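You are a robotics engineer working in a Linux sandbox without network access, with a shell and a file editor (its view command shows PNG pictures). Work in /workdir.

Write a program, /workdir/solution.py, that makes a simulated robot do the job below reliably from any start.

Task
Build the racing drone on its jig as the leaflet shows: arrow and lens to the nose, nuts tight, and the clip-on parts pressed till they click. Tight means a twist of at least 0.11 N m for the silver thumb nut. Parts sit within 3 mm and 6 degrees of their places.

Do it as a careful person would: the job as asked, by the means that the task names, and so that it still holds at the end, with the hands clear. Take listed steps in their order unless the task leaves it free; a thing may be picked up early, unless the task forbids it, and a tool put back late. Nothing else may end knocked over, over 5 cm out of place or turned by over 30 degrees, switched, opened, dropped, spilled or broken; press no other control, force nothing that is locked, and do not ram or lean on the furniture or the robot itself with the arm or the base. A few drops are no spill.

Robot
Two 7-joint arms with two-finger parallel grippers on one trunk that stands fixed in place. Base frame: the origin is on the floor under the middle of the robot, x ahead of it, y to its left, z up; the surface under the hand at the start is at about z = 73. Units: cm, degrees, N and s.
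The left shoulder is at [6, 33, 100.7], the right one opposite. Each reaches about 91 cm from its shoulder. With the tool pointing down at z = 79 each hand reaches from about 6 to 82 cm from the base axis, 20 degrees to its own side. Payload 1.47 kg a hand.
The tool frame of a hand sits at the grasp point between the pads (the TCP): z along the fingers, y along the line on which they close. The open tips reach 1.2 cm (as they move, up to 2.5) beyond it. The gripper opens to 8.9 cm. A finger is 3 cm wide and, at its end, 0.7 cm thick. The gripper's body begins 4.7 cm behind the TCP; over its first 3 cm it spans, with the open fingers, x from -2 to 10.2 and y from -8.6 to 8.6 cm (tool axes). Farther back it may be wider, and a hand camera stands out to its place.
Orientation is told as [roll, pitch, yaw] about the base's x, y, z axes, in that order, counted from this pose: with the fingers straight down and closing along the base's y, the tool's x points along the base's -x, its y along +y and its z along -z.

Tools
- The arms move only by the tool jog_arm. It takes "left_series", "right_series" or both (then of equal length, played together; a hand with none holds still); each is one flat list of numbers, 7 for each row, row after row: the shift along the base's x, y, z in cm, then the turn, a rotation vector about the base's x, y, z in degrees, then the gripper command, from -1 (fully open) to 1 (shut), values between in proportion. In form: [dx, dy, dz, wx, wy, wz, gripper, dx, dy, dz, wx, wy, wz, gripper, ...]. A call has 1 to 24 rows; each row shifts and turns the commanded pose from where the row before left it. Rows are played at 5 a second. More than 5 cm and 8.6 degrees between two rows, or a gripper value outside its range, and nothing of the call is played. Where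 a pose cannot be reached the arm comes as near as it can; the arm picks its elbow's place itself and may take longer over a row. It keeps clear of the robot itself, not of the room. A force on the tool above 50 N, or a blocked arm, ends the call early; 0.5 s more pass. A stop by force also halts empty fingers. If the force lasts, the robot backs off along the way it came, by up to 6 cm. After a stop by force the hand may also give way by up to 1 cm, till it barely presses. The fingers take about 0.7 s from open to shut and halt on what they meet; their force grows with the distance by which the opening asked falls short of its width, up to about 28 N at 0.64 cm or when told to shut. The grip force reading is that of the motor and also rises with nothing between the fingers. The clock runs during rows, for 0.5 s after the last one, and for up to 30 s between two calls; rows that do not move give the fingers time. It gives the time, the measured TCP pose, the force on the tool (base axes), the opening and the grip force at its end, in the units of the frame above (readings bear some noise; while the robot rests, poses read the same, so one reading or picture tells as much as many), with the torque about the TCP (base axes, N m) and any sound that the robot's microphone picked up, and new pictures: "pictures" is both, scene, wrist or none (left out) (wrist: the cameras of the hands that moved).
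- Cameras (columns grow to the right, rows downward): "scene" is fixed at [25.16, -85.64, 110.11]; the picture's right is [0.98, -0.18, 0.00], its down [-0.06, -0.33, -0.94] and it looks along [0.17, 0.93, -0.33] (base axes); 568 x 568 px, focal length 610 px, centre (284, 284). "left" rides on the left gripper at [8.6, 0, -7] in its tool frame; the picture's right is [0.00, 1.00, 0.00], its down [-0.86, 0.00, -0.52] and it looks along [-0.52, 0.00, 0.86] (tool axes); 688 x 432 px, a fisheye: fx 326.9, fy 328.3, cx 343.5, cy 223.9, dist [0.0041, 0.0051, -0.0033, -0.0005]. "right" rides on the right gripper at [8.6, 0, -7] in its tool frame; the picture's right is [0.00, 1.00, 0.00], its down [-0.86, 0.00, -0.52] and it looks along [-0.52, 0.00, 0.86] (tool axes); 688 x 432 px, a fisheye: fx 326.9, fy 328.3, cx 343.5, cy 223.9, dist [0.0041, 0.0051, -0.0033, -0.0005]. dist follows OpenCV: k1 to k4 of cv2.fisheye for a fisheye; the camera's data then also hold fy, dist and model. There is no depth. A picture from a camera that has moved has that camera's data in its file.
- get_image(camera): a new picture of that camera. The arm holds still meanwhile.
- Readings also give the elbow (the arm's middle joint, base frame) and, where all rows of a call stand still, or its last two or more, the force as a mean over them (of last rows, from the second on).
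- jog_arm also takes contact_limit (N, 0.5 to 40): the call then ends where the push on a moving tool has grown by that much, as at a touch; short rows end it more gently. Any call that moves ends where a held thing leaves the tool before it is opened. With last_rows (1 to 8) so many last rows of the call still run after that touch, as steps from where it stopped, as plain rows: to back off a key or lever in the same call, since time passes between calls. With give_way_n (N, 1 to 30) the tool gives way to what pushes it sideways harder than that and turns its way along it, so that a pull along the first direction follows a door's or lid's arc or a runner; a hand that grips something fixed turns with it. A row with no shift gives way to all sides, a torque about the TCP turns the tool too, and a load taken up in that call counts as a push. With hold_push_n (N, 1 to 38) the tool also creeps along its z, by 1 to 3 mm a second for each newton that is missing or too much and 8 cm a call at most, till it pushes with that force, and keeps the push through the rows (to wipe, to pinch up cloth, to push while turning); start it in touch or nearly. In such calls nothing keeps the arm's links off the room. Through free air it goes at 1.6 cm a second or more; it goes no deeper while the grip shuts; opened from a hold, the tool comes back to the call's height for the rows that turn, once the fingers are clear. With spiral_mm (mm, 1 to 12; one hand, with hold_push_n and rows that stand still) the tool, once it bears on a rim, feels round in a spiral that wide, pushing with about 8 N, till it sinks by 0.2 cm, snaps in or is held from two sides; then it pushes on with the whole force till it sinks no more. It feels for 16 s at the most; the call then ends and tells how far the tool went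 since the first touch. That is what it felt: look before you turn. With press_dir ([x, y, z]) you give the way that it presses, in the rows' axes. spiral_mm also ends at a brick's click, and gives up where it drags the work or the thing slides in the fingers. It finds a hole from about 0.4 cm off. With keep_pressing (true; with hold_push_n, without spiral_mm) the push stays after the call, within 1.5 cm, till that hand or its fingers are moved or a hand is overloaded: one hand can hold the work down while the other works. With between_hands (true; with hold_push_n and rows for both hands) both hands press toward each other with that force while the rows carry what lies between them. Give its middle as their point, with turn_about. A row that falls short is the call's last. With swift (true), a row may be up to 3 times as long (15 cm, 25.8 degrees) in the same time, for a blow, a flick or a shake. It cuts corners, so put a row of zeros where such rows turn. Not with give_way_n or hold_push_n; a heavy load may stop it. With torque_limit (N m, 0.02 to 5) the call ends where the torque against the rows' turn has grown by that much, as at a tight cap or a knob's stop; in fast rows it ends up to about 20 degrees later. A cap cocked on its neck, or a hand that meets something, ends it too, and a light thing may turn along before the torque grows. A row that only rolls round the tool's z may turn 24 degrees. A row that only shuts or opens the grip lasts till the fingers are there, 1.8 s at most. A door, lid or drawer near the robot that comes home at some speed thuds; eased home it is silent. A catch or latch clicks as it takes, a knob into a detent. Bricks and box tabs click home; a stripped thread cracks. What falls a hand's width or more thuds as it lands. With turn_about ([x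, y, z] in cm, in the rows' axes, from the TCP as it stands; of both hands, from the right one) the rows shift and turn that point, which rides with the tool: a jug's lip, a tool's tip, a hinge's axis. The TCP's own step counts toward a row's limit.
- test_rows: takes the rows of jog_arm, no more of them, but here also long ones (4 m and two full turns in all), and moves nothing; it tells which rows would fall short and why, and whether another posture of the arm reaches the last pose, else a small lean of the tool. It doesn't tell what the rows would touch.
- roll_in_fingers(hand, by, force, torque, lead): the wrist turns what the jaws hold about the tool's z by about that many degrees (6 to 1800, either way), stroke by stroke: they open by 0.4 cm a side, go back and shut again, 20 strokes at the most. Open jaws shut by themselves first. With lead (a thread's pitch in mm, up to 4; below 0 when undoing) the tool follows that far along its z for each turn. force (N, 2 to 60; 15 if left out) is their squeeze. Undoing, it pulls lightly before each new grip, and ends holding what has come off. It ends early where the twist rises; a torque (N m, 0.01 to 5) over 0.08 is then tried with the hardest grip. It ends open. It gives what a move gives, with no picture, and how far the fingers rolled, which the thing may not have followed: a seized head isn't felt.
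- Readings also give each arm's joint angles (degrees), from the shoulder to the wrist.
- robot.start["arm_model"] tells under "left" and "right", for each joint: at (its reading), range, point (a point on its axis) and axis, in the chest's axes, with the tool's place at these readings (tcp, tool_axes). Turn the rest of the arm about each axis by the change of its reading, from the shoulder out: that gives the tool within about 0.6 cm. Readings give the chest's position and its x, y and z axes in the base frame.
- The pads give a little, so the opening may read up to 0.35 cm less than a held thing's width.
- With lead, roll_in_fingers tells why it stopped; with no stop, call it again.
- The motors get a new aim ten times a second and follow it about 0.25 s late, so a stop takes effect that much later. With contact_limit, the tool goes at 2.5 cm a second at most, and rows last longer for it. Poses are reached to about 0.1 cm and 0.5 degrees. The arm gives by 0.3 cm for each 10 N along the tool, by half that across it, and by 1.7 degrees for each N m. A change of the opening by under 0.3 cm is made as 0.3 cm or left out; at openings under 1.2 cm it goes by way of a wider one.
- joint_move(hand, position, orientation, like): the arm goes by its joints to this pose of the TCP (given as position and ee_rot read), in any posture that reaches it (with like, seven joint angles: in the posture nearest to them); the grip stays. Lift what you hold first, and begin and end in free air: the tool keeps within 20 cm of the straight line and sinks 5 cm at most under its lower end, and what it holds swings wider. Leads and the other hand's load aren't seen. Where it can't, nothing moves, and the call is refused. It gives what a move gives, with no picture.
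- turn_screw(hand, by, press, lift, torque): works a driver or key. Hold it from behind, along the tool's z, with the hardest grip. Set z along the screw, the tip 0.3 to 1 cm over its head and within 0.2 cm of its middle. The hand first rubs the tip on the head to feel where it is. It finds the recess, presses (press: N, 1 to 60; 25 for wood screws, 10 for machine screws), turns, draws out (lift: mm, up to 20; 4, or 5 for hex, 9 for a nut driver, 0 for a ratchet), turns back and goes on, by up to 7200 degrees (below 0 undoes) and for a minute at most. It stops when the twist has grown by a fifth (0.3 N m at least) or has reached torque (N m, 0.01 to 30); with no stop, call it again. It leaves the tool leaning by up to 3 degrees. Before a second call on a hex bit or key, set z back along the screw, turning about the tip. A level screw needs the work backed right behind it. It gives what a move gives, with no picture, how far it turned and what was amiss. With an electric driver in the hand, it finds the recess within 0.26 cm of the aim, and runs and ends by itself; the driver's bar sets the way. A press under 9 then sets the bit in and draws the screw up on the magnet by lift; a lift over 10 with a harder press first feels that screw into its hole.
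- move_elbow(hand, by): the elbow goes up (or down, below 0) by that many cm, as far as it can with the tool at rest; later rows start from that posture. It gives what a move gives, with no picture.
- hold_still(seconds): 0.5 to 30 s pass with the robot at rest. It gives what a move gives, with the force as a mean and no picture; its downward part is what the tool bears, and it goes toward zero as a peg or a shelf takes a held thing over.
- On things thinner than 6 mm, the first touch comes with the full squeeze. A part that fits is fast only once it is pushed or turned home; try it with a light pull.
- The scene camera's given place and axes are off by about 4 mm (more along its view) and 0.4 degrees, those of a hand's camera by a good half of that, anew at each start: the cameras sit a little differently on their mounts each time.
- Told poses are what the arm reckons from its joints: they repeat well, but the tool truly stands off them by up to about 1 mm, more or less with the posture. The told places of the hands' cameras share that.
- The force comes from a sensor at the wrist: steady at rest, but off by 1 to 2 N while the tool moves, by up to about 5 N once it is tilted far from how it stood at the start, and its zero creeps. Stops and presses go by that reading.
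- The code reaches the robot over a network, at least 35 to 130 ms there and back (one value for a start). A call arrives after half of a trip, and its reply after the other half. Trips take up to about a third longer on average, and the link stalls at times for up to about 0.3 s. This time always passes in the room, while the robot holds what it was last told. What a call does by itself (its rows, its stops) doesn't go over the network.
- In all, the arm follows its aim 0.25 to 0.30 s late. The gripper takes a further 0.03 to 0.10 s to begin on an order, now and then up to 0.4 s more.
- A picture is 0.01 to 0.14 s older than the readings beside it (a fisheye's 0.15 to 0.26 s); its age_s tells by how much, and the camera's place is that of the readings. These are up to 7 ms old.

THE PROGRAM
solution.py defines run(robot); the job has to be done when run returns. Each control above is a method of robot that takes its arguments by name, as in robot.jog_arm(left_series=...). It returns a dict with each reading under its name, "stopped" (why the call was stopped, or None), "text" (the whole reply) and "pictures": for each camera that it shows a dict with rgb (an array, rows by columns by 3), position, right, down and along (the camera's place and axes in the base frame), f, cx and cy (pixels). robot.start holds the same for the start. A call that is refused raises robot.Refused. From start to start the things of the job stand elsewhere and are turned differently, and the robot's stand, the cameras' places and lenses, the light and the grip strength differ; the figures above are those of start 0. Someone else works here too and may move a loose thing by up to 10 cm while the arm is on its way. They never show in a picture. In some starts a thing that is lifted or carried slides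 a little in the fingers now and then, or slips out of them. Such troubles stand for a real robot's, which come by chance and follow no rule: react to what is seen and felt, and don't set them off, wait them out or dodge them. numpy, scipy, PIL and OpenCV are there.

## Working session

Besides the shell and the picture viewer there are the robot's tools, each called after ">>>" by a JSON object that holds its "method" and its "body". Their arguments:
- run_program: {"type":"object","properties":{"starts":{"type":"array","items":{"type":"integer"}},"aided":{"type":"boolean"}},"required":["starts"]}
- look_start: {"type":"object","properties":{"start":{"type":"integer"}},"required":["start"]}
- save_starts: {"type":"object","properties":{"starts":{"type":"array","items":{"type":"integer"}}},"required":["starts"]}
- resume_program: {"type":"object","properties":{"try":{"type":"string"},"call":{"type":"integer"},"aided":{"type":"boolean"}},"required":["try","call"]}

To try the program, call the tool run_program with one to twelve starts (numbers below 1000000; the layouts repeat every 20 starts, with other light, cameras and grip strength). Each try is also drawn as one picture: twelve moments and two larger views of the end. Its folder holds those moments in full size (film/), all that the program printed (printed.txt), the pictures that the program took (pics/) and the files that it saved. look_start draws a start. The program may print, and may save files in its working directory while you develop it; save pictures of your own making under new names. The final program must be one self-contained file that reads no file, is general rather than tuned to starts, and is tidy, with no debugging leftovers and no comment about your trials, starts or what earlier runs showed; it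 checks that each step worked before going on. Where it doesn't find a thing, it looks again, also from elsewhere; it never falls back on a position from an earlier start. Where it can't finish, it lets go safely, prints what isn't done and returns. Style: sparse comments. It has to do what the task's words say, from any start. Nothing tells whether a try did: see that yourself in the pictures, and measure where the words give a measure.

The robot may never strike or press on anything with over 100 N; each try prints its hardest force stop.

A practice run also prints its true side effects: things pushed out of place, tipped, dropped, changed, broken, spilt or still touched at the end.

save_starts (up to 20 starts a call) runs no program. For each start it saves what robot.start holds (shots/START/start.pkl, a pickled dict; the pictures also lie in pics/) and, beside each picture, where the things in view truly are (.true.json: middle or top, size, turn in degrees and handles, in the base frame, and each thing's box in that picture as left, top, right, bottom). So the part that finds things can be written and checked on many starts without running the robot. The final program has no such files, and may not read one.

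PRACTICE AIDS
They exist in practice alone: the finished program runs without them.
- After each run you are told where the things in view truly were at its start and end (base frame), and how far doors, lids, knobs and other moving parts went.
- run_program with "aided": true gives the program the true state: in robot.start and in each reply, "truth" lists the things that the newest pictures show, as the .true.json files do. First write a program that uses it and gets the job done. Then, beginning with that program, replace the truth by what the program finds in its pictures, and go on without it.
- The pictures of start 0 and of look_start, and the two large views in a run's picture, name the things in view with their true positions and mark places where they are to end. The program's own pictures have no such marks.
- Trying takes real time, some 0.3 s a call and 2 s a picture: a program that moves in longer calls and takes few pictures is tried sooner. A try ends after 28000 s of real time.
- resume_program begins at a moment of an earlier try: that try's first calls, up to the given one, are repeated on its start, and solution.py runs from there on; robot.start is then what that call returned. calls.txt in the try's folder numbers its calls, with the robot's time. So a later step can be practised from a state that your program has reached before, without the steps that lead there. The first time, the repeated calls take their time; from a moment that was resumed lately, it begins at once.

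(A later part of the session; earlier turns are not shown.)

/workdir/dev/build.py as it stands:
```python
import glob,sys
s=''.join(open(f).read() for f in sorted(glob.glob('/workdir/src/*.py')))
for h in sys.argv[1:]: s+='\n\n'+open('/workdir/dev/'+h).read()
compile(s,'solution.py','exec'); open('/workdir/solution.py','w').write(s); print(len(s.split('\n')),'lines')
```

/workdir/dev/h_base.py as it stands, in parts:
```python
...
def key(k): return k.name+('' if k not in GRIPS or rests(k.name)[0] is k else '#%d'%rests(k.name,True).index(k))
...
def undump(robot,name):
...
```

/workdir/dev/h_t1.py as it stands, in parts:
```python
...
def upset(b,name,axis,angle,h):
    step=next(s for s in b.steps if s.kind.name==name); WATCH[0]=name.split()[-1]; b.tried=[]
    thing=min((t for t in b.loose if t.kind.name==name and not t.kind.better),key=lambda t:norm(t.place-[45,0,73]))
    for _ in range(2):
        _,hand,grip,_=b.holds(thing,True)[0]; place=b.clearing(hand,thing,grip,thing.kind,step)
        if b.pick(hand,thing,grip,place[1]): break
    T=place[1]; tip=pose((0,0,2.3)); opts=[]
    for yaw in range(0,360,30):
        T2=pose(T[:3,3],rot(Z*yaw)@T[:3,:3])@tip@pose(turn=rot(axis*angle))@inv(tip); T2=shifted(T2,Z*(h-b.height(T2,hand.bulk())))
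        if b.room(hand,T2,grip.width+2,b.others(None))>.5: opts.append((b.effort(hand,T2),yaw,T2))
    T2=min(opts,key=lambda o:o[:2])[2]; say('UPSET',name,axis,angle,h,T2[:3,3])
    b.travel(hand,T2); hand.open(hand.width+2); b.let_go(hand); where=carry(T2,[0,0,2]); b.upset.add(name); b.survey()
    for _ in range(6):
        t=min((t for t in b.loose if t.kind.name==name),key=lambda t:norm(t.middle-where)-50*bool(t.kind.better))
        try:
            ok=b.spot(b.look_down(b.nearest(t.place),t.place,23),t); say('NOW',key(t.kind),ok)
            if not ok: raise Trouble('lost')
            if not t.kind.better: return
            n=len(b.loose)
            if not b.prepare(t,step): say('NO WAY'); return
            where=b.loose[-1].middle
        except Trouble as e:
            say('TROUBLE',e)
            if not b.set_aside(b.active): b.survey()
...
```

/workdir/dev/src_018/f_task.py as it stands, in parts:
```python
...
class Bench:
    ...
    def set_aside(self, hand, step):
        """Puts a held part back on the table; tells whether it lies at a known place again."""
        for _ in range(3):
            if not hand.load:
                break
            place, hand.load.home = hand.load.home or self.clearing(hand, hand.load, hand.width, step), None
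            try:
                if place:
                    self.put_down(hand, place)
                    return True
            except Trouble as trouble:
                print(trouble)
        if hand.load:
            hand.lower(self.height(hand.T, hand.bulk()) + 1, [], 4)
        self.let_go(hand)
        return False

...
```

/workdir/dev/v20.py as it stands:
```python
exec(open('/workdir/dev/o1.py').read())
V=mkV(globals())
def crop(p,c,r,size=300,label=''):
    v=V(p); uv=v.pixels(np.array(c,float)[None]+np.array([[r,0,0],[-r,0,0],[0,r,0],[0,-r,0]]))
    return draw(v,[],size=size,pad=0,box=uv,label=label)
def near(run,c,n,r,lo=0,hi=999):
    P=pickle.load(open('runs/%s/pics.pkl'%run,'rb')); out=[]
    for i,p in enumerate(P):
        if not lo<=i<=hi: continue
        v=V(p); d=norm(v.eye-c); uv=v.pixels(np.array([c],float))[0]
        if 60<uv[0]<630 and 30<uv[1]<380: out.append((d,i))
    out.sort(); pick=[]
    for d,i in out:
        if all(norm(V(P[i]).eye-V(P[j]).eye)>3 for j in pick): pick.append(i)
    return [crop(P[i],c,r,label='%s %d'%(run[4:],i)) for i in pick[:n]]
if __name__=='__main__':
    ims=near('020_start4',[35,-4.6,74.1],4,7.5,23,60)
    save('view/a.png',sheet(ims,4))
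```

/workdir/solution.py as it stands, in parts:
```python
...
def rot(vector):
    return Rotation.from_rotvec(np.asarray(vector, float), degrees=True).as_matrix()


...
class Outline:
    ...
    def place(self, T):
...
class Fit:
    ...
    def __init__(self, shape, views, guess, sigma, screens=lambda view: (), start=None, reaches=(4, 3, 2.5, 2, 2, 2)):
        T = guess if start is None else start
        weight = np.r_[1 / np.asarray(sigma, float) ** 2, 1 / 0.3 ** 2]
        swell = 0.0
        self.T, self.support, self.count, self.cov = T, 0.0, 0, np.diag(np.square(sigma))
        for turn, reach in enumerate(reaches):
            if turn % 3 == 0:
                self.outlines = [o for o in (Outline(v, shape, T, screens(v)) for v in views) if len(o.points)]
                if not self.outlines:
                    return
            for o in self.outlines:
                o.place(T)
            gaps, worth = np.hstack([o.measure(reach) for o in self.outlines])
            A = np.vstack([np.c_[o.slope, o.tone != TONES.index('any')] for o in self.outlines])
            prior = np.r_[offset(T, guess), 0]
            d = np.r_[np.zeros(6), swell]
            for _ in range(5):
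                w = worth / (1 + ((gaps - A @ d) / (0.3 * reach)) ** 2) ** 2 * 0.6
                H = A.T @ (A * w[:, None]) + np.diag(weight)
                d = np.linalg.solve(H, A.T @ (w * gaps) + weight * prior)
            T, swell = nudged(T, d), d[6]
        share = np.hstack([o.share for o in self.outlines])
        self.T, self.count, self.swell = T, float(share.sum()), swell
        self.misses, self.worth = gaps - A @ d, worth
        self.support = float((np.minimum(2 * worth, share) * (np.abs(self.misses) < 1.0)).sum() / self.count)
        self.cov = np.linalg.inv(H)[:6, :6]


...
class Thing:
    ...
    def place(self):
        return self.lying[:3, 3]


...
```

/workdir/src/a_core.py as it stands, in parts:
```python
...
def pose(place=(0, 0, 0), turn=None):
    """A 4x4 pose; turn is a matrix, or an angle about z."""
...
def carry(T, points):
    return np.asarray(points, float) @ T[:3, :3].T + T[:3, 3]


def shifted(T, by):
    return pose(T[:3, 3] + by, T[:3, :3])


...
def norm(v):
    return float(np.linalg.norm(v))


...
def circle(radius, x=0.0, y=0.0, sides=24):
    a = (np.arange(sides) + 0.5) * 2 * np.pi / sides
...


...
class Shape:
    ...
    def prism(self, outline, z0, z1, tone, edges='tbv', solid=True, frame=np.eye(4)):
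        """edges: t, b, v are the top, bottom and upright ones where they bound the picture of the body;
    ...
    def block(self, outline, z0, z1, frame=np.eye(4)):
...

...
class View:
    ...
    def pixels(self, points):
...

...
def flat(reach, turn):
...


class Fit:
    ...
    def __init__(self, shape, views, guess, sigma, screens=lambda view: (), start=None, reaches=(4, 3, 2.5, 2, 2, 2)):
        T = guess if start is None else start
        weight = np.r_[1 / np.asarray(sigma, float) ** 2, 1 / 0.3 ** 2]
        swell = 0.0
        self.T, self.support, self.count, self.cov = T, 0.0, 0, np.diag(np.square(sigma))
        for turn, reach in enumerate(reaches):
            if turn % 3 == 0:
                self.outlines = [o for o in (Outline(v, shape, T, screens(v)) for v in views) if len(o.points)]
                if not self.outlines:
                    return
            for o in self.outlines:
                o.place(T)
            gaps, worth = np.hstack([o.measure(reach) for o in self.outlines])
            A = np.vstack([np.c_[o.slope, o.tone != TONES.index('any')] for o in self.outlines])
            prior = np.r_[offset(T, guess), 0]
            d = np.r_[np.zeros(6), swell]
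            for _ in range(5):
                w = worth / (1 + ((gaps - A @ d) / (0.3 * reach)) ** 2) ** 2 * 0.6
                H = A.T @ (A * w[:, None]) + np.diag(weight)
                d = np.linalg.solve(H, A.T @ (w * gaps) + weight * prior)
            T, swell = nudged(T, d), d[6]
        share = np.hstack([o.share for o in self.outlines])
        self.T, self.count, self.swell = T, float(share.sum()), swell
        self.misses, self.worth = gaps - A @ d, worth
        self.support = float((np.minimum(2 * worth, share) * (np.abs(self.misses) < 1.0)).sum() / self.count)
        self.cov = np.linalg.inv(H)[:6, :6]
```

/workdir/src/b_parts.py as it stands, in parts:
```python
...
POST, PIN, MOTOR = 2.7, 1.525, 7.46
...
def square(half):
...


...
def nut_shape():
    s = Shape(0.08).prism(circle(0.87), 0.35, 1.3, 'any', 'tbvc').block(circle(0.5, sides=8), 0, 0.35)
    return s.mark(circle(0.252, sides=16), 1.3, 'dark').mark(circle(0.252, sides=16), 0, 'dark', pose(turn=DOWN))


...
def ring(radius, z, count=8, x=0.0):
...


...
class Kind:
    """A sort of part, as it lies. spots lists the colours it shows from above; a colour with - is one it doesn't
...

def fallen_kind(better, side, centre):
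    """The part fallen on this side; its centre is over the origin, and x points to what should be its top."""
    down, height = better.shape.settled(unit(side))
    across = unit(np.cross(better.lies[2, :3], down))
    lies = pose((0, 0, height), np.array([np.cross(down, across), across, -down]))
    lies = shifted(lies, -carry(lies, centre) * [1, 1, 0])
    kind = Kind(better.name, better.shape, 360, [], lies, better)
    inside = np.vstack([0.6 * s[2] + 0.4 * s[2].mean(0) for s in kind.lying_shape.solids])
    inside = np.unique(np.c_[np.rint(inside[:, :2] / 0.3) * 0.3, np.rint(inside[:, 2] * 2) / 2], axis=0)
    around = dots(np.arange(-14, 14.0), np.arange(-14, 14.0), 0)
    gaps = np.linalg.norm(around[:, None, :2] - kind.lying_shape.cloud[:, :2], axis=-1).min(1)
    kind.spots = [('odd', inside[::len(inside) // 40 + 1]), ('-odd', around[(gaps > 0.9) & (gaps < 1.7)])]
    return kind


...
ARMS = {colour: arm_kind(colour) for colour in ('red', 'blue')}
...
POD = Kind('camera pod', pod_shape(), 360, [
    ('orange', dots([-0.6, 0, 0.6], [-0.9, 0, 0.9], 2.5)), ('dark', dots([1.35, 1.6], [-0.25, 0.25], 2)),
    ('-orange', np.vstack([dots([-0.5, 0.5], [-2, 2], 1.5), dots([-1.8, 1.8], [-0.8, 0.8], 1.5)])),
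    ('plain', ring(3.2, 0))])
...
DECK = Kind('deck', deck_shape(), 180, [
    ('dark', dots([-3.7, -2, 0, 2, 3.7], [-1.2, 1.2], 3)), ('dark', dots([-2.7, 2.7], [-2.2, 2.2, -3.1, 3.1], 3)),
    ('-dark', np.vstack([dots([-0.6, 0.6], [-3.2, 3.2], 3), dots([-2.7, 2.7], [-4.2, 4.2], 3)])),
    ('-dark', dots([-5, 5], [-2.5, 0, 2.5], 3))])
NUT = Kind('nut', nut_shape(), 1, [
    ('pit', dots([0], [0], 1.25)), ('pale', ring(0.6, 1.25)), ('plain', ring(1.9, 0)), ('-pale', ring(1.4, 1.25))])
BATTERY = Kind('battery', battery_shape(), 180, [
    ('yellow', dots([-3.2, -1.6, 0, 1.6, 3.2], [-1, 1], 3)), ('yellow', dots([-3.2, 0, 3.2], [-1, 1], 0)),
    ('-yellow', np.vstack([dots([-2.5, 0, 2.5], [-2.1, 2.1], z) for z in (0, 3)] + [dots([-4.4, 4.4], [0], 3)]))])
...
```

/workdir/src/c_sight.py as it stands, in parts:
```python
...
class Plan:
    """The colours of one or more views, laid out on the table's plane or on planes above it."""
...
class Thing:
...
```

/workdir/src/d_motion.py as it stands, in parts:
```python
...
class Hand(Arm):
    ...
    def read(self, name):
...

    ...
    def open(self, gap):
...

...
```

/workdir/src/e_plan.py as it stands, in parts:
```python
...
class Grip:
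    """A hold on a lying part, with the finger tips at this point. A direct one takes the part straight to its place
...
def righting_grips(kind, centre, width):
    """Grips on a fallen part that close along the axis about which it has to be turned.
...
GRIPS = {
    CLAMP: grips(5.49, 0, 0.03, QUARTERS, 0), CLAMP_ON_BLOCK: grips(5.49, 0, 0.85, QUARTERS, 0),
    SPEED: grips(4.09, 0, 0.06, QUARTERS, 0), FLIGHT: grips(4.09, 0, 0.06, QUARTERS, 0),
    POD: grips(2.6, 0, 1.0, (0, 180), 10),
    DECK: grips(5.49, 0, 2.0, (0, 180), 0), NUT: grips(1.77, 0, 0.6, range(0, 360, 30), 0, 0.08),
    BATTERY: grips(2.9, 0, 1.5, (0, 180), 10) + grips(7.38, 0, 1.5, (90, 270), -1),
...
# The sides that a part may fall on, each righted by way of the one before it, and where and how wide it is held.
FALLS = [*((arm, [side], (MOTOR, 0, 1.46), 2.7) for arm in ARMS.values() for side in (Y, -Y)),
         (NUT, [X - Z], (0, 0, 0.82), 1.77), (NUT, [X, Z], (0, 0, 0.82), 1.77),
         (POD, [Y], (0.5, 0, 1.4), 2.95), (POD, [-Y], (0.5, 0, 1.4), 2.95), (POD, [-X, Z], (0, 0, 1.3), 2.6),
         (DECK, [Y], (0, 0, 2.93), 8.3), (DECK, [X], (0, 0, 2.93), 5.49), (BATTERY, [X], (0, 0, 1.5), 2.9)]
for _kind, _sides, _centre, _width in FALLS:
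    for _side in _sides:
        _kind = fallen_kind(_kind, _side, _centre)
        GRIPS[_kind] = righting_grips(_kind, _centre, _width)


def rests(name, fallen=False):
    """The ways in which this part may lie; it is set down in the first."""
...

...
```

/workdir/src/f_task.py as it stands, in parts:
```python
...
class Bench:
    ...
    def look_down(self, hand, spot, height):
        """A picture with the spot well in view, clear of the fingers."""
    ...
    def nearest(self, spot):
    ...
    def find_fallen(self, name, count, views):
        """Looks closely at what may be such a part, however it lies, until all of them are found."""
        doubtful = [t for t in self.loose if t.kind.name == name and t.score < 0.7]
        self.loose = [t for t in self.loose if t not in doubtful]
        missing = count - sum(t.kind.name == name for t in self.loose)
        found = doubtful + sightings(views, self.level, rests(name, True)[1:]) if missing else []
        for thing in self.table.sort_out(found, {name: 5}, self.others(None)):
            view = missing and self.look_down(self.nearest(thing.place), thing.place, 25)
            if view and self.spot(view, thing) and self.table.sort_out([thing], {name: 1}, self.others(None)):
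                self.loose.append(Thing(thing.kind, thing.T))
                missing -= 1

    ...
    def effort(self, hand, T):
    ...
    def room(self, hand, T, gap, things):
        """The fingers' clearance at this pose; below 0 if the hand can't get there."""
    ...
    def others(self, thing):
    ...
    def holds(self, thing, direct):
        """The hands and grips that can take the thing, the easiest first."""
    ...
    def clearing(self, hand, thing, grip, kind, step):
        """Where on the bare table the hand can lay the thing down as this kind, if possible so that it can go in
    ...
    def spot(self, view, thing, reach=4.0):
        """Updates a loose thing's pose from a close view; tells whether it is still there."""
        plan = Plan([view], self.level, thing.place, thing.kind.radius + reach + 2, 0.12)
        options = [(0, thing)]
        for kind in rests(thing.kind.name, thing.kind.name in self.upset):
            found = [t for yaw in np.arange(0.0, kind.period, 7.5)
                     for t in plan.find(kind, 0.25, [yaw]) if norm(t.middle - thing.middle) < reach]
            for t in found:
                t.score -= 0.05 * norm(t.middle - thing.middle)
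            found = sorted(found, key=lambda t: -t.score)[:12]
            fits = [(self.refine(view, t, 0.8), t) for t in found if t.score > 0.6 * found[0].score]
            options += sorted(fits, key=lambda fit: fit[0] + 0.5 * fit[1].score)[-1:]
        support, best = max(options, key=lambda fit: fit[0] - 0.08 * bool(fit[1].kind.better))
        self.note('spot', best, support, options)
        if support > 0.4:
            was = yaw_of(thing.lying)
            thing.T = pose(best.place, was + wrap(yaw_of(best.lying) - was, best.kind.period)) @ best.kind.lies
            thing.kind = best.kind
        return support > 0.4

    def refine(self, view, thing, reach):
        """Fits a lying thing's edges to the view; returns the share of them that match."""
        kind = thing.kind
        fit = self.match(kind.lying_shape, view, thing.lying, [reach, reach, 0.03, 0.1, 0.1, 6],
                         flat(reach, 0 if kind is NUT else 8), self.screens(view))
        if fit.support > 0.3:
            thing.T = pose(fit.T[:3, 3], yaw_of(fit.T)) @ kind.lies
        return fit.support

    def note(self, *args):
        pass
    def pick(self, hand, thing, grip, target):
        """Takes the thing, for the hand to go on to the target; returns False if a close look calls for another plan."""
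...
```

```bash
cd /workdir && rm -rf dev/src_020 && cp -r src dev/src_020 && python - <<'EOF'
import re
def sub(f,a,b):
    s=open(f).read(); assert s.count(a)==1,(f,a,s.count(a)); open(f,'w').write(s.replace(a,b))
sub('src/b_parts.py',"""'any', 'tbvc').block(circle(0.5, sides=8), 0, 0.35)""","""'any', 'tbvc').prism(circle(0.55), 0, 0.35, 'any', 'bvc')""")
sub('src/b_parts.py',"def fallen_kind(better, side, centre):","def fallen_kind(better, side, centre, colour):")
sub('src/b_parts.py',"""    kind = Kind(better.name, better.shape, 360, [], lies, better)
""","""    kind = Kind(better.name, better.shape, 1 if better.name == 'nut' and down[2] > 0.99 else 360, [], lies, better)
""")
sub('src/b_parts.py',"""    kind.spots = [('odd', inside[::len(inside) // 40 + 1]), ('-odd', around[(gaps > 0.9) & (gaps < 1.7)])]
""","""    kind.spots = [('odd', inside[::len(inside) // 40 + 1]), ('-odd', around[(gaps > 0.9) & (gaps < 1.7)]),
                  (colour, ring(0.3, round(2 * carry(lies, centre)[2]) / 2))]
""")
sub('src/e_plan.py',"""FALLS = [*((arm, [side], (MOTOR, 0, 1.46), 2.7) for arm in ARMS.values() for side in (Y, -Y)),
         (NUT, [X - Z], (0, 0, 0.82), 1.77), (NUT, [X, Z], (0, 0, 0.82), 1.77),
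         (POD, [Y], (0.5, 0, 1.4), 2.95), (POD, [-Y], (0.5, 0, 1.4), 2.95), (POD, [-X, Z], (0, 0, 1.3), 2.6),
         (DECK, [Y], (0, 0, 2.93), 8.3), (DECK, [X], (0, 0, 2.93), 5.49), (BATTERY, [X], (0, 0, 1.5), 2.9)]
for _kind, _sides, _centre, _width in FALLS:
    for _side in _sides:
        _kind = fallen_kind(_kind, _side, _centre)
        GRIPS[_kind] = righting_grips(_kind, _centre, _width)
""","""FALLS = [*((arm, [side], (MOTOR, 0, 1.46), 2.7, colour) for colour, arm in ARMS.items() for side in (Y, -Y)),
         *((NUT, sides, (0, 0, 0.82), 1.77, 'odd') for sides in ([X - Z], [X, Z])),
         *((POD, [side], (0.5, 0, 1.4), 2.95, 'orange') for side in (Y, -Y)),
         *((POD, sides, (0, 0, 1.3), 2.6, 'orange') for sides in ([X - Z], [-X, Z])),
         (DECK, [Y], (0, 0, 2.93), 8.3, 'dark'), (DECK, [X], (0, 0, 2.93), 5.49, 'dark'),
         (BATTERY, [X], (0, 0, 1.5), 2.9, 'yellow')]
for _kind, _sides, _centre, _width, _colour in FALLS:
    for _side in _sides:
        _kind = fallen_kind(_kind, _side, _centre, _colour)
        GRIPS[_kind] = righting_grips(_kind, _centre, _width)
        if _kind.better in ARMS.values():
            _bar = carry(_kind.lies, (3.7, 0, 0.36)) * [1, 1, 0.3]
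            GRIPS[_kind] += [Grip(0.72, _bar, yaw, 0, False) for yaw in (90, 270)]
""")
sub('src/f_task.py',"""        plan = Plan([view], self.level, thing.place, thing.kind.radius + reach + 2, 0.12)
        options = [(0, thing)]
        for kind in rests(thing.kind.name, thing.kind.name in self.upset):
""","""        upset = thing.kind.name in self.upset
        plan = Plan([view], self.level, thing.place, thing.kind.radius * (1 + upset) + reach + 2, 0.12)
        options = [(0, thing)]
        for kind in rests(thing.kind.name, upset):
""")
sub('src/f_task.py',"""            fits = [(self.refine(view, t, 0.8), t) for t in found if t.score > 0.6 * found[0].score]
""","""            found = [t for t in found if t.score > 0.6 * found[0].score]
            if kind.better and kind is thing.kind:
                found.append(Thing(kind, thing.T))
            fits = [(self.refine(view, t, 0.8), t) for t in found]
""")
sub('src/f_task.py',"flat(reach, 0 if kind is NUT else 8)","flat(reach, 0 if kind.period == 1 else 8)")
EOF
cat > dev/v23.py <<'EOF'
exec(open('/workdir/dev/v20.py').read().split("if __name__")[0])
import collections
NAMES={'silver thumb nut':'nut','orange camera pod':'camera pod','drone top deck':'deck','red motor arm':'red arm','blue motor arm':'blue arm'}
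want=sys.argv[1].split(',')
for n in want: print([(key(k),round(float(np.degrees(np.arccos(k.lies[2,2]))))) for k in rests(n,True)])
res=collections.defaultdict(list); LAST=[]
Bench.note=lambda s,w,*a:LAST.append(a) if w=='spot' else None
for st in (0,2,4,16):
    run='runs/020_start%d/'%st; P=pickle.load(open(run+'pics.pkl','rb')); b=undump(None,run+'s0.pkl'); b.upset=set(want); seen=[]
    for i,p in enumerate(P):
        if i<20 or p['gap']<8: continue
        v=V(p)
        for x in p.get('truth',[]):
            n=NAMES.get(x['name'])
            if n not in want or 'centre' not in x: continue
            c=np.array(x['centre']); uv=v.pixels(c[None])[0]; d=v.eye-c; tilt=x.get('tilt',0)
            if norm(d)>(27 if tilt>5 else 22) or not(200<uv[0]<490 and 60<uv[1]<330): continue
            if any(norm(c-a)<1 and norm(v.eye-e)<2 for a,e in seen): continue
            seen.append((c,v.eye))
            k=rests(n)[0]; t=Thing(k,pose(np.r_[c[:2],b.level])); t.T=shifted(t.T,(c-t.middle)*[1,1,0])
            b.spot(v,t); o=LAST[-1][2][1:]
            print(st,i,n,'tilt',tilt,'obl %.0f d %.0f'%(np.degrees(np.arccos(d[2]/norm(d))),norm(d)),'->',key(t.kind),' '.join('%s:%.2f'%(key(a[1].kind).split('#')[-1][:3],a[0]) for a in o))
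EOF
python dev/v23.py nut 2>&1 | tail -50
```

```text
[('nut', 0), ('nut#1', 48), ('nut#2', 90), ('nut#3', 180)]
0 63 nut tilt 180 obl 19 d 26 -> nut nut:0.78 1:0.65 2:0.52 3:0.69
0 64 nut tilt 180 obl 0 d 22 -> nut nut:0.90 1:0.44 2:0.46 3:0.75
0 65 nut tilt 180 obl 35 d 20 -> nut#3 nut:0.77 1:0.69 2:0.65 3:0.90
0 67 nut tilt 180 obl 35 d 20 -> nut#3 nut:0.63 1:0.76 2:0.66 3:0.81
0 69 nut tilt 180 obl 31 d 22 -> nut nut:0.78 1:0.56 2:0.68 3:0.79
0 71 nut tilt 180 obl 35 d 20 -> nut#3 nut:0.64 1:0.77 2:0.62 3:0.88
0 83 nut tilt 180 obl 32 d 26 -> nut nut:0.49 1:0.55 2:0.51 3:0.52
2 42 nut tilt 47 obl 2 d 22 -> nut#1 nut:0.43 1:0.93 2:0.49 3:0.29
2 43 nut tilt 47 obl 22 d 23 -> nut#1 nut:0.68 1:0.87 2:0.39 3:0.49
2 43 nut tilt 0 obl 10 d 22 -> nut nut:0.93 1:0.49 2:0.57 3:0.74
2 84 nut tilt 90 obl 2 d 24 -> nut#2 nut:0.60 1:0.54 2:0.91 3:0.53
2 85 nut tilt 90 obl 1 d 22 -> nut#2 nut:0.45 1:0.46 2:0.77 3:0.51
2 86 nut tilt 90 obl 30 d 21 -> nut#2 nut:0.67 1:0.68 2:0.86 3:0.66
2 120 nut tilt 90 obl 23 d 24 -> nut#2 nut:0.56 1:0.62 2:0.82 3:0.49
4 45 nut tilt 0 obl 9 d 22 -> nut nut:0.83 1:0.48 2:0.57 3:0.64
4 55 nut tilt 90 obl 2 d 24 -> nut#2 nut:0.65 1:0.48 2:0.91 3:0.54
4 57 nut tilt 90 obl 13 d 25 -> nut#2 1:0.42 2:0.67 3:0.50
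4 70 nut tilt 90 obl 10 d 25 -> nut#2 nut:0.36 1:0.49 2:0.76 3:0.47
4 73 nut tilt 90 obl 15 d 23 -> nut#2 nut:0.44 1:0.45 2:0.69 3:0.48
4 74 nut tilt 90 obl 45 d 23 -> nut#1 nut:0.36 1:0.60 2:0.52 3:0.53
4 98 nut tilt 90 obl 12 d 23 -> nut#2 nut:0.53 1:0.48 2:0.65 3:0.50
4 99 nut tilt 90 obl 45 d 23 -> nut nut:0.56 1:0.52 2:0.63 3:0.58
4 126 nut tilt 90 obl 22 d 23 -> nut#2 1:0.48 2:0.78 3:0.42
4 239 nut tilt 90 obl 25 d 24 -> nut#2 1:0.59 2:0.87 3:0.51
4 317 nut tilt 90 obl 35 d 27 -> nut#2 nut:0.53 1:0.67 2:0.74 3:0.59
4 327 nut tilt 90 obl 21 d 26 -> nut#2 1:0.50 2:0.85 3:0.46
4 341 nut tilt 90 obl 26 d 27 -> nut#2 1:0.59 2:0.63 3:0.55
16 61 nut tilt 180 obl 1 d 25 -> nut nut:0.99 1:0.57 2:0.54 3:0.88
16 73 nut tilt 180 obl 1 d 23 -> nut nut:1.00 1:0.51 2:0.49 3:0.86
```

```bash
cd /workdir && python - <<'EOF'
def sub(f,a,b):
    s=open(f).read(); assert s.count(a)==1,(f,a,s.count(a)); open(f,'w').write(s.replace(a,b))
sub('src/b_parts.py',""".prism(circle(0.55), 0, 0.35, 'any', 'bvc')""",""".prism(circle(0.55), 0, 0.35, 'any', 'v')""")
sub('src/a_core.py',"""        self.misses, self.worth = gaps - A @ d, worth
        self.support = float((np.minimum(2 * worth, share) * (np.abs(self.misses) < 1.0)).sum() / self.count)
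""","""        met = np.minimum(2 * worth, share) * (np.abs(gaps - A @ d) < 1.0)
        self.support = float(met.sum() / self.count)
        tone = np.hstack([o.tone for o in self.outlines])
        sizes = np.sqrt(np.bincount(tone, share)) + 1e-9
        self.likeness = float((np.bincount(tone, met) / sizes).sum() / sizes.sum())
""")
sub('src/f_task.py',"""        return fit.support

    def note""","""        return fit.likeness if kind.name in self.upset else fit.support

    def note""")
sub('src/a_core.py',"self.T, self.support, self.count, self.cov = T, 0.0, 0, np.diag(np.square(sigma))","self.T, self.cov = T, np.diag(np.square(sigma))\n        self.support = self.likeness = self.count = 0.0")
EOF
sed -i 's/^            if any(norm(c-a)<1/            if n=="nut" and tilt==90 and st==4 and i>75: continue\n            if any(norm(c-a)<1/; s/27 if tilt>5 else 22/27 if tilt>5 else 24/' dev/v23.py; python dev/v23.py nut 2>&1 | tail -50; grep -n "misses\|\.worth\|\.swell" src/*.py | grep -v "def misses" | cut -c1-120
```

```text
[('nut', 0), ('nut#1', 48), ('nut#2', 90), ('nut#3', 180)]
0 32 nut tilt 0 obl 22 d 23 -> nut nut:0.95 1:0.77 2:0.50 3:0.70
0 52 nut tilt 0 obl 15 d 23 -> nut nut:0.93 1:0.65 2:0.57 3:0.72
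0 53 nut tilt 0 obl 22 d 23 -> nut nut:0.99 1:0.75 2:0.55 3:0.75
0 53 nut tilt 0 obl 25 d 24 -> nut nut:0.97 1:0.68 2:0.58 3:0.71
0 63 nut tilt 180 obl 19 d 26 -> nut nut:0.78 1:0.67 2:0.51 3:0.84
0 64 nut tilt 180 obl 0 d 22 -> nut#3 nut:0.91 1:0.50 2:0.49 3:1.00
0 65 nut tilt 180 obl 35 d 20 -> nut#3 nut:0.68 1:0.58 2:0.54 3:0.95
0 67 nut tilt 180 obl 35 d 20 -> nut#3 nut:0.55 1:0.64 2:0.53 3:0.91
0 69 nut tilt 180 obl 31 d 22 -> nut#3 nut:0.67 1:0.63 2:0.57 3:0.90
0 71 nut tilt 180 obl 35 d 20 -> nut#3 nut:0.54 1:0.65 2:0.52 3:0.92
0 83 nut tilt 180 obl 32 d 26 -> nut#1 nut:0.52 1:0.63 2:0.48 3:0.62
2 32 nut tilt 0 obl 22 d 23 -> nut nut:0.90 1:0.46 2:0.50 3:0.66
2 42 nut tilt 47 obl 2 d 22 -> nut#1 nut:0.37 1:0.95 2:0.44 3:0.36
2 42 nut tilt 0 obl 11 d 22 -> nut nut:0.89 1:0.51 2:0.53 3:0.80
2 43 nut tilt 47 obl 22 d 23 -> nut#1 nut:0.73 1:0.90 2:0.36 3:0.56
2 43 nut tilt 0 obl 10 d 22 -> nut nut:0.94 1:0.48 2:0.52 3:0.91
2 49 nut tilt 0 obl 0 d 22 -> nut nut:1.00 1:0.53 2:0.47 3:1.00
2 61 nut tilt 0 obl 18 d 23 -> nut nut:0.99 1:0.51 2:0.49 3:0.79
2 62 nut tilt 0 obl 42 d 22 -> nut nut:0.96 1:0.39 2:0.62 3:0.64
2 73 nut tilt 0 obl 21 d 23 -> nut nut:0.91 1:0.61 2:0.52 3:0.62
2 84 nut tilt 90 obl 2 d 24 -> nut#2 nut:0.53 1:0.47 2:0.91 3:0.50
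2 85 nut tilt 90 obl 1 d 22 -> nut#2 nut:0.39 1:0.45 2:0.83 3:0.38
2 86 nut tilt 90 obl 30 d 21 -> nut#2 nut:0.57 1:0.62 2:0.87 3:0.58
2 97 nut tilt 0 obl 26 d 23 -> nut nut:0.99 1:0.62 2:0.57 3:0.73
2 120 nut tilt 90 obl 23 d 24 -> nut#2 nut:0.47 1:0.60 2:0.81 3:0.49
4 45 nut tilt 0 obl 22 d 23 -> nut nut:0.93 1:0.74 2:0.60 3:0.65
4 45 nut tilt 0 obl 9 d 22 -> nut nut:0.86 1:0.56 2:0.53 3:0.82
4 55 nut tilt 90 obl 2 d 24 -> nut#2 nut:0.54 1:0.40 2:0.85 3:0.48
4 57 nut tilt 90 obl 13 d 25 -> nut#2 1:0.37 2:0.59 3:0.36
4 70 nut tilt 90 obl 10 d 25 -> nut#2 nut:0.30 1:0.43 2:0.81 3:0.37
4 73 nut tilt 90 obl 15 d 23 -> nut#2 nut:0.38 1:0.41 2:0.73 3:0.39
4 74 nut tilt 90 obl 45 d 23 -> nut#1 nut:0.33 1:0.57 2:0.54 3:0.43
4 125 nut tilt 0 obl 0 d 22 -> nut nut:0.98 1:0.50 2:0.45 3:0.98
4 152 nut tilt 0 obl 21 d 23 -> nut nut:0.90 1:0.76 2:0.56 3:0.69
16 51 nut tilt 0 obl 22 d 24 -> nut nut:0.95 1:0.77 2:0.45 3:0.69
16 61 nut tilt 180 obl 1 d 25 -> nut nut:0.99 1:0.60 2:0.57 3:1.00
16 73 nut tilt 180 obl 1 d 23 -> nut nut:1.00 1:0.56 2:0.58 3:1.00
16 74 nut tilt 0 obl 19 d 23 -> nut nut:0.89 1:0.46 2:0.55 3:0.77
16 96 nut tilt 0 obl 22 d 24 -> nut nut:0.91 1:0.51 2:0.53 3:0.65
src/a_core.py:410:        self.T, self.count, self.swell = T, float(share.sum()), swell
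src/f_task.py:154:            x = least_squares(misses, np.zeros(12), loss='soft_l1', diff_step=1e-4).x
src/f_task.py:156:            self.note('cal', hand.side, len(terms), x[:6], hand.jig[:3, 3], jig[2, 3].round(2), np.sqr
```

```bash
cd /workdir && python - <<'EOF'
def sub(f,a,b):
    s=open(f).read(); assert s.count(a)==1,(f,a,s.count(a)); open(f,'w').write(s.replace(a,b))
sub('src/f_task.py',"key=lambda fit: fit[0] - 0.08 * bool(fit[1].kind.better))","key=lambda fit: fit[0] + 0.04 * (fit[1].kind is thing.kind))")
sub('src/f_task.py',"view = missing and self.look_down(self.nearest(thing.place), thing.place, 25)","view = missing and self.look_down(self.nearest(thing.place), thing.middle - 9 * X, 22)")
sub('src/a_core.py',"self.T, self.count, self.swell = T, float(share.sum()), swell","self.T, self.count = T, float(share.sum())")
EOF
python dev/v23.py "camera pod,deck" 2>&1 | tail -50
```

```text
0 65 camera pod tilt 0 obl 46 d 23 -> camera pod cam:0.87 1:0.43 2:0.55 3:0.33 4:0.32 5:0.61
0 69 camera pod tilt 0 obl 38 d 23 -> camera pod cam:0.91 1:0.46 2:0.50 3:0.38 4:0.41 5:0.63
0 83 deck tilt 0 obl 19 d 22 -> deck dec:0.62 1:0.17 2:0.12
0 95 deck tilt 70 obl 3 d 21 -> deck#2 dec:0.14 1:0.34 2:0.76
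0 96 deck tilt 70 obl 4 d 19 -> deck#2 dec:0.14 1:0.40 2:0.65
0 97 deck tilt 70 obl 35 d 21 -> deck dec:0.29 1:0.17 2:0.14
2 50 camera pod tilt 0 obl 24 d 23 -> camera pod cam:0.97 1:0.42 2:0.54 3:0.35 4:0.49 5:0.52
2 60 camera pod tilt 50 obl 1 d 23 -> camera pod#3 cam:0.35 1:0.31 2:0.33 3:0.95 4:0.46 5:0.53
2 61 camera pod tilt 50 obl 3 d 21 -> camera pod#3 cam:0.34 1:0.43 2:0.33 3:0.87 4:0.36 5:0.33
2 121 deck tilt 0 obl 22 d 22 -> deck dec:0.59 1:0.22 2:0.18
2 133 deck tilt 70 obl 2 d 21 -> deck#2 1:0.34 2:0.63
2 133 camera pod tilt 50 obl 20 d 25 -> camera pod#3 cam:0.34 1:0.38 2:0.32 3:0.86 4:0.34 5:0.35
2 146 deck tilt 70 obl 11 d 21 -> deck#2 1:0.31 2:0.65
2 146 camera pod tilt 50 obl 11 d 24 -> camera pod cam:0.52 1:0.46 2:0.36 3:0.51 4:0.48 5:0.54
2 147 deck tilt 70 obl 11 d 21 -> deck#2 1:0.35 2:0.68
2 147 camera pod tilt 50 obl 19 d 25 -> camera pod#2 cam:0.40 1:0.57 2:0.63 3:0.48 4:0.40 5:0.52
2 148 camera pod tilt 50 obl 11 d 24 -> camera pod#3 cam:0.34 1:0.29 2:0.29 3:0.84 4:0.36 5:0.33
2 152 deck tilt 70 obl 4 d 19 -> deck#2 dec:0.23 1:0.34 2:0.66
2 152 camera pod tilt 50 obl 22 d 23 -> camera pod#3 cam:0.33 1:0.34 2:0.38 3:0.90 4:0.42 5:0.37
2 153 deck tilt 70 obl 35 d 21 -> deck dec:0.27 1:0.13 2:0.15
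2 153 camera pod tilt 50 obl 43 d 27 -> camera pod#5 cam:0.38 1:0.33 2:0.32 3:0.36 4:0.31 5:0.47
4 55 camera pod tilt 0 obl 8 d 24 -> camera pod cam:0.69 1:0.52 2:0.41 3:0.42 4:0.33 5:0.66
4 73 camera pod tilt 0 obl 14 d 22 -> camera pod cam:0.89 1:0.63 2:0.44 3:0.39 4:0.42 5:0.82
4 74 camera pod tilt 0 obl 46 d 23 -> camera pod cam:0.78 1:0.31 2:0.51 3:0.32 4:0.47 5:0.40
4 98 camera pod tilt 0 obl 17 d 23 -> camera pod cam:0.94 1:0.60 2:0.49 3:0.31 4:0.33 5:0.69
4 99 camera pod tilt 0 obl 47 d 23 -> camera pod cam:0.80 1:0.44 2:0.51 3:0.32 4:0.41 5:0.39
4 125 deck tilt 0 obl 26 d 24 -> deck dec:0.67 1:0.21 2:0.32
4 126 camera pod tilt 0 obl 21 d 22 -> camera pod cam:0.83 1:0.49 2:0.38 3:0.48 4:0.38 5:0.75
4 152 deck tilt 0 obl 21 d 22 -> deck dec:0.67 1:0.21 2:0.19
4 261 deck tilt 0 obl 23 d 22 -> deck dec:0.67 1:0.23 2:0.20
4 272 deck tilt 70 obl 8 d 21 -> deck#2 dec:0.19 1:0.37 2:0.53
4 273 deck tilt 70 obl 2 d 21 -> deck#2 dec:0.18 1:0.36 2:0.67
4 288 deck tilt 70 obl 3 d 19 -> deck#2 dec:0.19 1:0.34 2:0.68
4 289 deck tilt 70 obl 35 d 21 -> deck dec:0.32 1:0.15 2:0.18
4 299 deck tilt 70 obl 10 d 22 -> deck#2 dec:0.17 1:0.38 2:0.64
4 314 deck tilt 70 obl 11 d 22 -> deck#2 1:0.48 2:0.77
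16 74 camera pod tilt 0 obl 24 d 23 -> camera pod cam:0.91 1:0.35 2:0.51 3:0.25 4:0.34 5:0.56
16 145 deck tilt 0 obl 23 d 23 -> deck dec:0.57 1:0.13 2:0.13
16 156 deck tilt 70 obl 9 d 22 -> deck#2 dec:0.26 1:0.29 2:0.63
16 157 deck tilt 70 obl 6 d 22 -> deck#2 1:0.40 2:0.65
16 169 deck tilt 70 obl 5 d 22 -> deck#2 dec:0.26 1:0.39 2:0.67
16 172 deck tilt 70 obl 3 d 22 -> deck#2 dec:0.16 1:0.40 2:0.68
16 173 deck tilt 70 obl 3 d 20 -> deck#2 dec:0.18 1:0.38 2:0.73
16 173 camera pod tilt 0 obl 21 d 24 -> camera pod cam:0.89 1:0.45 2:0.57 3:0.28 4:0.34 5:0.70
16 174 deck tilt 70 obl 35 d 21 -> deck dec:0.28 1:0.15 2:0.13
16 174 camera pod tilt 0 obl 27 d 22 -> camera pod cam:0.91 1:0.48 2:0.51 3:0.48 4:0.44 5:0.36
16 185 deck tilt 70 obl 25 d 24 -> deck#2 dec:0.21 1:0.28 2:0.76
16 198 deck tilt 70 obl 16 d 23 -> deck#2 1:0.44 2:0.65
16 252 deck tilt 70 obl 10 d 22 -> deck#2 1:0.46 2:0.72
16 296 deck tilt 70 obl 7 d 22 -> deck#2 dec:0.17 1:0.36 2:0.74
```

```bash
cd /workdir && python - <<'EOF'
def sub(f,a,b):
    s=open(f).read(); assert s.count(a)==1,(f,a,s.count(a)); open(f,'w').write(s.replace(a,b))
sub('src/f_task.py',"found = sorted(found, key=lambda t: -t.score)[:12]","found = sorted(found, key=lambda t: -t.score)[:36 if upset else 12]")
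s=open('dev/h_t1.py').read()
s=s.replace("""    for _ in range(2):
        _,hand,grip,_=b.holds(thing,True)[0]; place=b.clearing(hand,thing,grip,thing.kind,step)
        if b.pick(hand,thing,grip,place[1]): break
""","""    for _ in range(3):
        _,hand,grip,_=b.holds(thing,True)[0]; place=b.clearing(hand,thing,grip,thing.kind,step)
        if b.pick(hand,thing,grip,place[1]): break
""")
s=s.replace("if b.room(hand,T2,grip.width+2,b.others(None))>.5:","if b.room(hand,T2,grip.width+2,b.others(None))>.3:")
s=s.replace("for yaw in range(0,360,30):","for yaw,sg in product(range(0,360,30),(1,-1) if axis is X else (1,)):").replace("rot(axis*angle)","rot(axis*angle*sg)")
s=s.replace("opts.append((b.effort(hand,T2),yaw,T2))","opts.append((b.effort(hand,T2),yaw+sg*angle/99,T2))")
s=s.replace("b.look_down(b.nearest(t.place),t.place,23)","b.look_down(b.nearest(t.place),t.middle-9*X,22)")
s=s.replace("for _ in range(6):","for _ in range(5):")
import re
s=re.sub(r"plans=\[.*\]\n","plans=[('red arm',X,rng.choice([-1,1])*rng.uniform(61,68),1.0),('nut',Y,rng.uniform(36,48),rng.uniform(1.5,5)),('blue arm',X,rng.choice([-1,1])*rng.uniform(61,68),1.0),('nut',X,rng.uniform(40,56),rng.uniform(2,8)),('camera pod',Y,50,2.0),('deck',Y,56,1.)]\n",s)
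open('dev/h_t1.py','w').write(s)
EOF
python dev/build.py h_base.py h_t1.py && python -c "
import runpy; g=runpy.run_path('solution.py')
for k,v in g['GRIPS'].items():
    if k.better: print(g['key'](k),[(x.pitch,int(x.short)) for x in v if x.direct],len(v))
"; rm -f log.txt
```

```text
1956 lines
red arm#1 [(32, 22), (44, 12), (56, 12), (-20, -22), (-32, -12)] 14
red arm#2 [(32, 22), (44, 12), (56, 12), (-20, -22), (-32, -12)] 14
blue arm#1 [(32, 22), (44, 12), (56, 12), (-20, -22), (-32, -12)] 14
blue arm#2 [(32, 22), (44, 12), (56, 12), (-20, -22), (-32, -12)] 14
nut#1 [(0, 22), (10, 12), (20, 0), (32, 0), (44, 0), (56, 0), (0, 0), (10, -12), (-10, 0), (20, -12), (-20, 0), (32, -22), (-32, 0)] 18
nut#2 [(44, 12), (56, 0), (-20, -22), (-32, -12)] 18
nut#3 [(-20, -22), (-32, -12)] 14
camera pod#1 [(44, 12), (56, 0), (-20, -22), (-32, -12)] 18
camera pod#2 [(44, 12), (56, 0), (-20, -22), (-32, -12)] 18
camera pod#3 [(0, 22), (10, 12), (20, 0), (32, 0), (44, 0), (56, 0), (0, 0), (10, -12), (-10, 0), (20, -22), (-20, 0), (-32, 0)] 18
camera pod#4 [(44, 12), (56, 0), (-20, -22), (-32, -12)] 18
camera pod#5 [(44, 12), (56, 0), (-20, -22), (-32, -12)] 18
deck#1 [(32, 22), (44, 12), (56, 0), (0, -22), (-10, -22), (-20, -12), (-32, 0)] 18
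deck#2 [(10, 22), (20, 12), (32, 0), (44, 0), (56, 0), (-10, 0), (-20, 0), (-32, 0)] 8
battery#1 [(32, 22), (44, 12), (56, 0), (-10, -22), (-20, -12), (-32, -12)] 18
```

>>> {"method": "run_program", "body": {"starts": [17,19,20,22], "aided": true}}

```text
start 17: the program ran to its end; ended at 2612 s after 1317 calls; force stops 0; side effects: none; picture: runs/021_start17/film.png
truly, at the start (base frame, cm): red motor arm middle [32.3, 30.8, 74.5], turned 89.0 degrees; blue motor arm middle [34.1, -15.0, 74.5], turned -39.0 degrees; red motor arm middle [41.8, 35.2, 74.5], turned 122.0 degrees; blue motor arm middle [48.2, -16.0, 74.5], turned 175.0 degrees; gold clamp plate middle [65.3, 29.5, 74.3], turned -77.0 degrees; green speed board middle [28.7, 51.8, 73.4], turned 98.0 degrees; purple flight board middle [55.1, 42.5, 73.4], turned -91.0 degrees; drone top deck middle [58.8, -8.1, 74.7], turned -90.0 degrees; orange camera pod middle [55.6, 29.5, 74.3], turned -117.0 degrees; green antenna mount middle [46.0, -21.3, 73.9], turned 165.0 degrees; silver thumb nut middle [39.6, 25.8, 73.6], turned 121.0 degrees; silver thumb nut middle [51.4, -8.5, 73.6], turned -120.0 degrees; silver thumb nut middle [35.0, 18.5, 73.6], turned -84.0 degrees; silver thumb nut middle [67.7, -0.5, 73.6], turned 66.0 degrees; yellow clip-in battery middle [65.1, 12.9, 74.6], turned -8.0 degrees; red quick-release propeller middle [40.1, 55.0, 73.8], turned -77.0 degrees
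truly, at the end (base frame, cm): red motor arm middle [28.7, -8.6, 74.5], turned 39.0 degrees; blue motor arm middle [34.1, -15.0, 74.5], turned -39.0 degrees; red motor arm middle [41.8, 35.2, 74.5], turned 122.0 degrees; blue motor arm middle [51.7, -15.4, 74.5], turned -173.0 degrees; gold clamp plate middle [65.3, 29.5, 74.3], turned -77.0 degrees; green speed board middle [28.7, 51.8, 73.4], turned 98.0 degrees; purple flight board middle [55.1, 42.5, 73.4], turned -91.0 degrees; drone top deck middle [33.4, 8.7, 76.6], turned 8.0 degrees; orange camera pod middle [36.4, -1.6, 74.3], turned -90.0 degrees; green antenna mount middle [46.0, -21.3, 73.9], turned 165.0 degrees; silver thumb nut middle [39.6, 25.8, 73.6], turned 121.0 degrees; silver thumb nut middle [51.5, 20.9, 74.2], turned -101.0 degrees; silver thumb nut middle [35.0, 18.5, 73.6], turned -84.0 degrees; silver thumb nut middle [67.7, -0.5, 73.6], turned 66.0 degrees; yellow clip-in battery middle [65.1, 12.9, 74.6], turned -8.0 degrees; red quick-release propeller middle [40.1, 55.0, 73.8], turned -77.0 degrees

start 19: the program ran to its end; ended at 2084 s after 953 calls; force stops 0; side effects: quad arm2 on the floor; picture: runs/021_start19/film.png
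truly, at the start (base frame, cm): red motor arm middle [29.4, 31.5, 74.5], turned -84.0 degrees; blue motor arm middle [33.3, -15.6, 74.5], turned -97.0 degrees; red motor arm middle [47.1, 28.2, 74.5], turned 116.0 degrees; blue motor arm middle [44.5, -24.1, 74.5], turned -93.0 degrees; gold clamp plate middle [58.9, 28.0, 74.3], turned -112.0 degrees; green speed board middle [37.5, 27.4, 73.4], turned 161.0 degrees; purple flight board middle [53.4, 18.4, 73.4], turned 1.0 degrees; drone top deck middle [56.0, -23.1, 74.7], turned 158.0 degrees; orange camera pod middle [31.9, 19.8, 74.3], turned -124.0 degrees; green antenna mount middle [44.3, 14.1, 74.0], turned 163.0 degrees; silver thumb nut middle [64.5, 13.1, 73.6], turned 31.0 degrees; silver thumb nut middle [31.4, 11.7, 73.6], turned -170.0 degrees; silver thumb nut middle [67.8, -6.0, 73.6], turned -5.0 degrees; silver thumb nut middle [63.5, -19.1, 73.6], turned 98.0 degrees; yellow clip-in battery middle [63.5, 5.1, 74.6], turned 61.0 degrees; red quick-release propeller middle [40.4, 48.2, 73.8], turned -79.0 degrees
truly, at the end (base frame, cm): red motor arm middle [29.4, 31.5, 74.5], turned -84.0 degrees; blue motor arm middle [48.7, -10.7, 74.8], turned -100.0 degrees; red motor arm middle [21.5, -11.5, 3.1], turned 115.0 degrees; blue motor arm middle [44.5, -24.1, 74.5], turned -93.0 degrees; green speed board middle [37.5, 27.4, 73.4], turned 161.0 degrees; purple flight board middle [53.4, 18.4, 73.4], turned 1.0 degrees; drone top deck middle [33.0, 11.7, 76.6], turned 179.0 degrees; orange camera pod middle [35.0, 3.7, 74.3], turned -96.0 degrees; green antenna mount middle [44.3, 14.1, 74.0], turned 163.0 degrees; silver thumb nut middle [32.5, -4.8, 73.8], turned -90.0 degrees; blue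 quick-release propeller middle [38.9, -43.5, 73.8], turned -35.0 degrees; blue quick-release propeller middle [58.8, -38.3, 73.8], turned -167.0 degrees

start 20: the program ran to its end; ended at 1194 s after 583 calls; force stops 0; side effects: none; picture: runs/021_start20/film.png
truly, at the start (base frame, cm): red motor arm middle [34.0, 32.0, 74.5], turned -77.0 degrees; blue motor arm middle [38.4, -20.7, 74.5], turned 179.0 degrees; red motor arm middle [75.0, 40.6, 74.5], turned -65.0 degrees; blue motor arm middle [40.9, 0.8, 74.5], turned -178.0 degrees; gold clamp plate middle [57.9, 29.1, 74.3], turned -107.0 degrees; green speed board middle [66.2, 39.9, 73.4], turned 169.0 degrees; purple flight board middle [47.5, 30.3, 73.4], turned -33.0 degrees; drone top deck middle [44.7, -13.1, 74.7], turned -179.0 degrees; orange camera pod middle [32.7, 14.6, 74.3], turned 37.0 degrees; green antenna mount middle [32.0, 20.6, 73.9], turned -174.0 degrees; silver thumb nut middle [33.7, 9.7, 73.6], turned -15.0 degrees; silver thumb nut middle [51.8, -0.3, 73.6], turned 22.0 degrees; silver thumb nut middle [52.5, -12.0, 73.6], turned 124.0 degrees; silver thumb nut middle [64.9, -5.7, 73.6], turned 76.0 degrees; yellow clip-in battery middle [63.0, 14.1, 74.6], turned -165.0 degrees; red quick-release propeller middle [44.3, 45.9, 73.8], turned -14.0 degrees
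truly, at the end (base frame, cm): red motor arm middle [35.1, -6.0, 74.5], turned 138.0 degrees; blue motor arm middle [38.4, -20.7, 74.5], turned 179.0 degrees; blue motor arm middle [43.1, 1.2, 74.5], turned -179.0 degrees; purple flight board middle [47.5, 30.3, 73.4], turned -33.0 degrees; drone top deck middle [53.3, -5.1, 76.6], turned 91.0 degrees; orange camera pod middle [35.0, 3.2, 74.3], turned -94.0 degrees; green antenna mount middle [32.0, 20.6, 73.9], turned -174.0 degrees; silver thumb nut middle [33.7, 9.7, 73.6], turned -15.0 degrees; silver thumb nut middle [53.8, 33.7, 73.6], turned 27.0 degrees; silver thumb nut middle [40.6, -3.4, 73.8], turned -94.0 degrees; red quick-release propeller middle [44.3, 45.9, 73.8], turned -14.0 degrees; blue quick-release propeller middle [41.0, -34.3, 73.8], turned 10.0 degrees; red quick-release propeller middle [59.1, 61.4, 73.8], turned -163.0 degrees; blue quick-release propeller middle [56.8, -21.3, 73.8], turned -88.0 degrees

start 22: the program ran to its end; ended at 1204 s after 553 calls; force stops 0; side effects: none; picture: runs/021_start22/film.png
truly, at the start (base frame, cm): red motor arm middle [26.4, 17.0, 74.5], turned -64.0 degrees; blue motor arm middle [25.1, -20.7, 74.5], turned -79.0 degrees; red motor arm middle [28.5, 33.2, 74.5], turned 87.0 degrees; blue motor arm middle [34.3, -15.5, 74.5], turned -92.0 degrees; gold clamp plate middle [52.1, 26.6, 74.3], turned -68.0 degrees; green speed board middle [41.4, 29.9, 73.4], turned -108.0 degrees; purple flight board middle [35.3, 19.0, 73.4], turned -32.0 degrees; drone top deck middle [45.8, -14.9, 74.7], turned 89.0 degrees; orange camera pod middle [34.4, 36.6, 74.3], turned -15.0 degrees; green antenna mount middle [25.9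, -4.1, 73.9], turned -138.0 degrees; silver thumb nut middle [35.2, -25.0, 73.6], turned -179.0 degrees; silver thumb nut middle [47.7, 15.4, 73.6], turned 157.0 degrees; silver thumb nut middle [25.4, -11.3, 73.6], turned 163.0 degrees; silver thumb nut middle [61.1, -7.8, 73.6], turned -17.0 degrees; yellow clip-in battery middle [60.4, 11.5, 74.6], turned 9.0 degrees; red quick-release propeller middle [35.6, 51.6, 73.8], turned 106.0 degrees
truly, at the end (base frame, cm): red motor arm middle [53.5, -22.0, 74.5], turned 134.0 degrees; blue motor arm middle [25.1, -20.7, 74.5], turned -79.0 degrees; red motor arm middle [28.5, 33.2, 74.5], turned 87.0 degrees; blue motor arm middle [34.5, -12.4, 74.5], turned 43.0 degrees; gold clamp plate middle [52.1, 26.6, 74.3], turned -68.0 degrees; green speed board middle [41.4, 29.9, 73.4], turned -108.0 degrees; purple flight board middle [35.3, 19.0, 73.4], turned -32.0 degrees; drone top deck middle [28.0, 7.8, 76.6], turned 91.0 degrees; orange camera pod middle [29.9, 1.5, 74.3], turned 2.0 degrees; green antenna mount middle [25.9, -4.1, 73.9], turned -138.0 degrees; silver thumb nut middle [35.2, -25.0, 73.6], turned -179.0 degrees; silver thumb nut middle [27.1, -8.4, 73.6], turned -43.0 degrees; silver thumb nut middle [25.4, -11.3, 73.6], turned 163.0 degrees; silver thumb nut middle [25.3, 14.4, 73.6], turned 177.0 degrees; yellow clip-in battery middle [60.4, 11.5, 74.6], turned 9.0 degrees; red quick-release propeller middle [35.6, 51.6, 73.8], turned 106.0 degrees
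```

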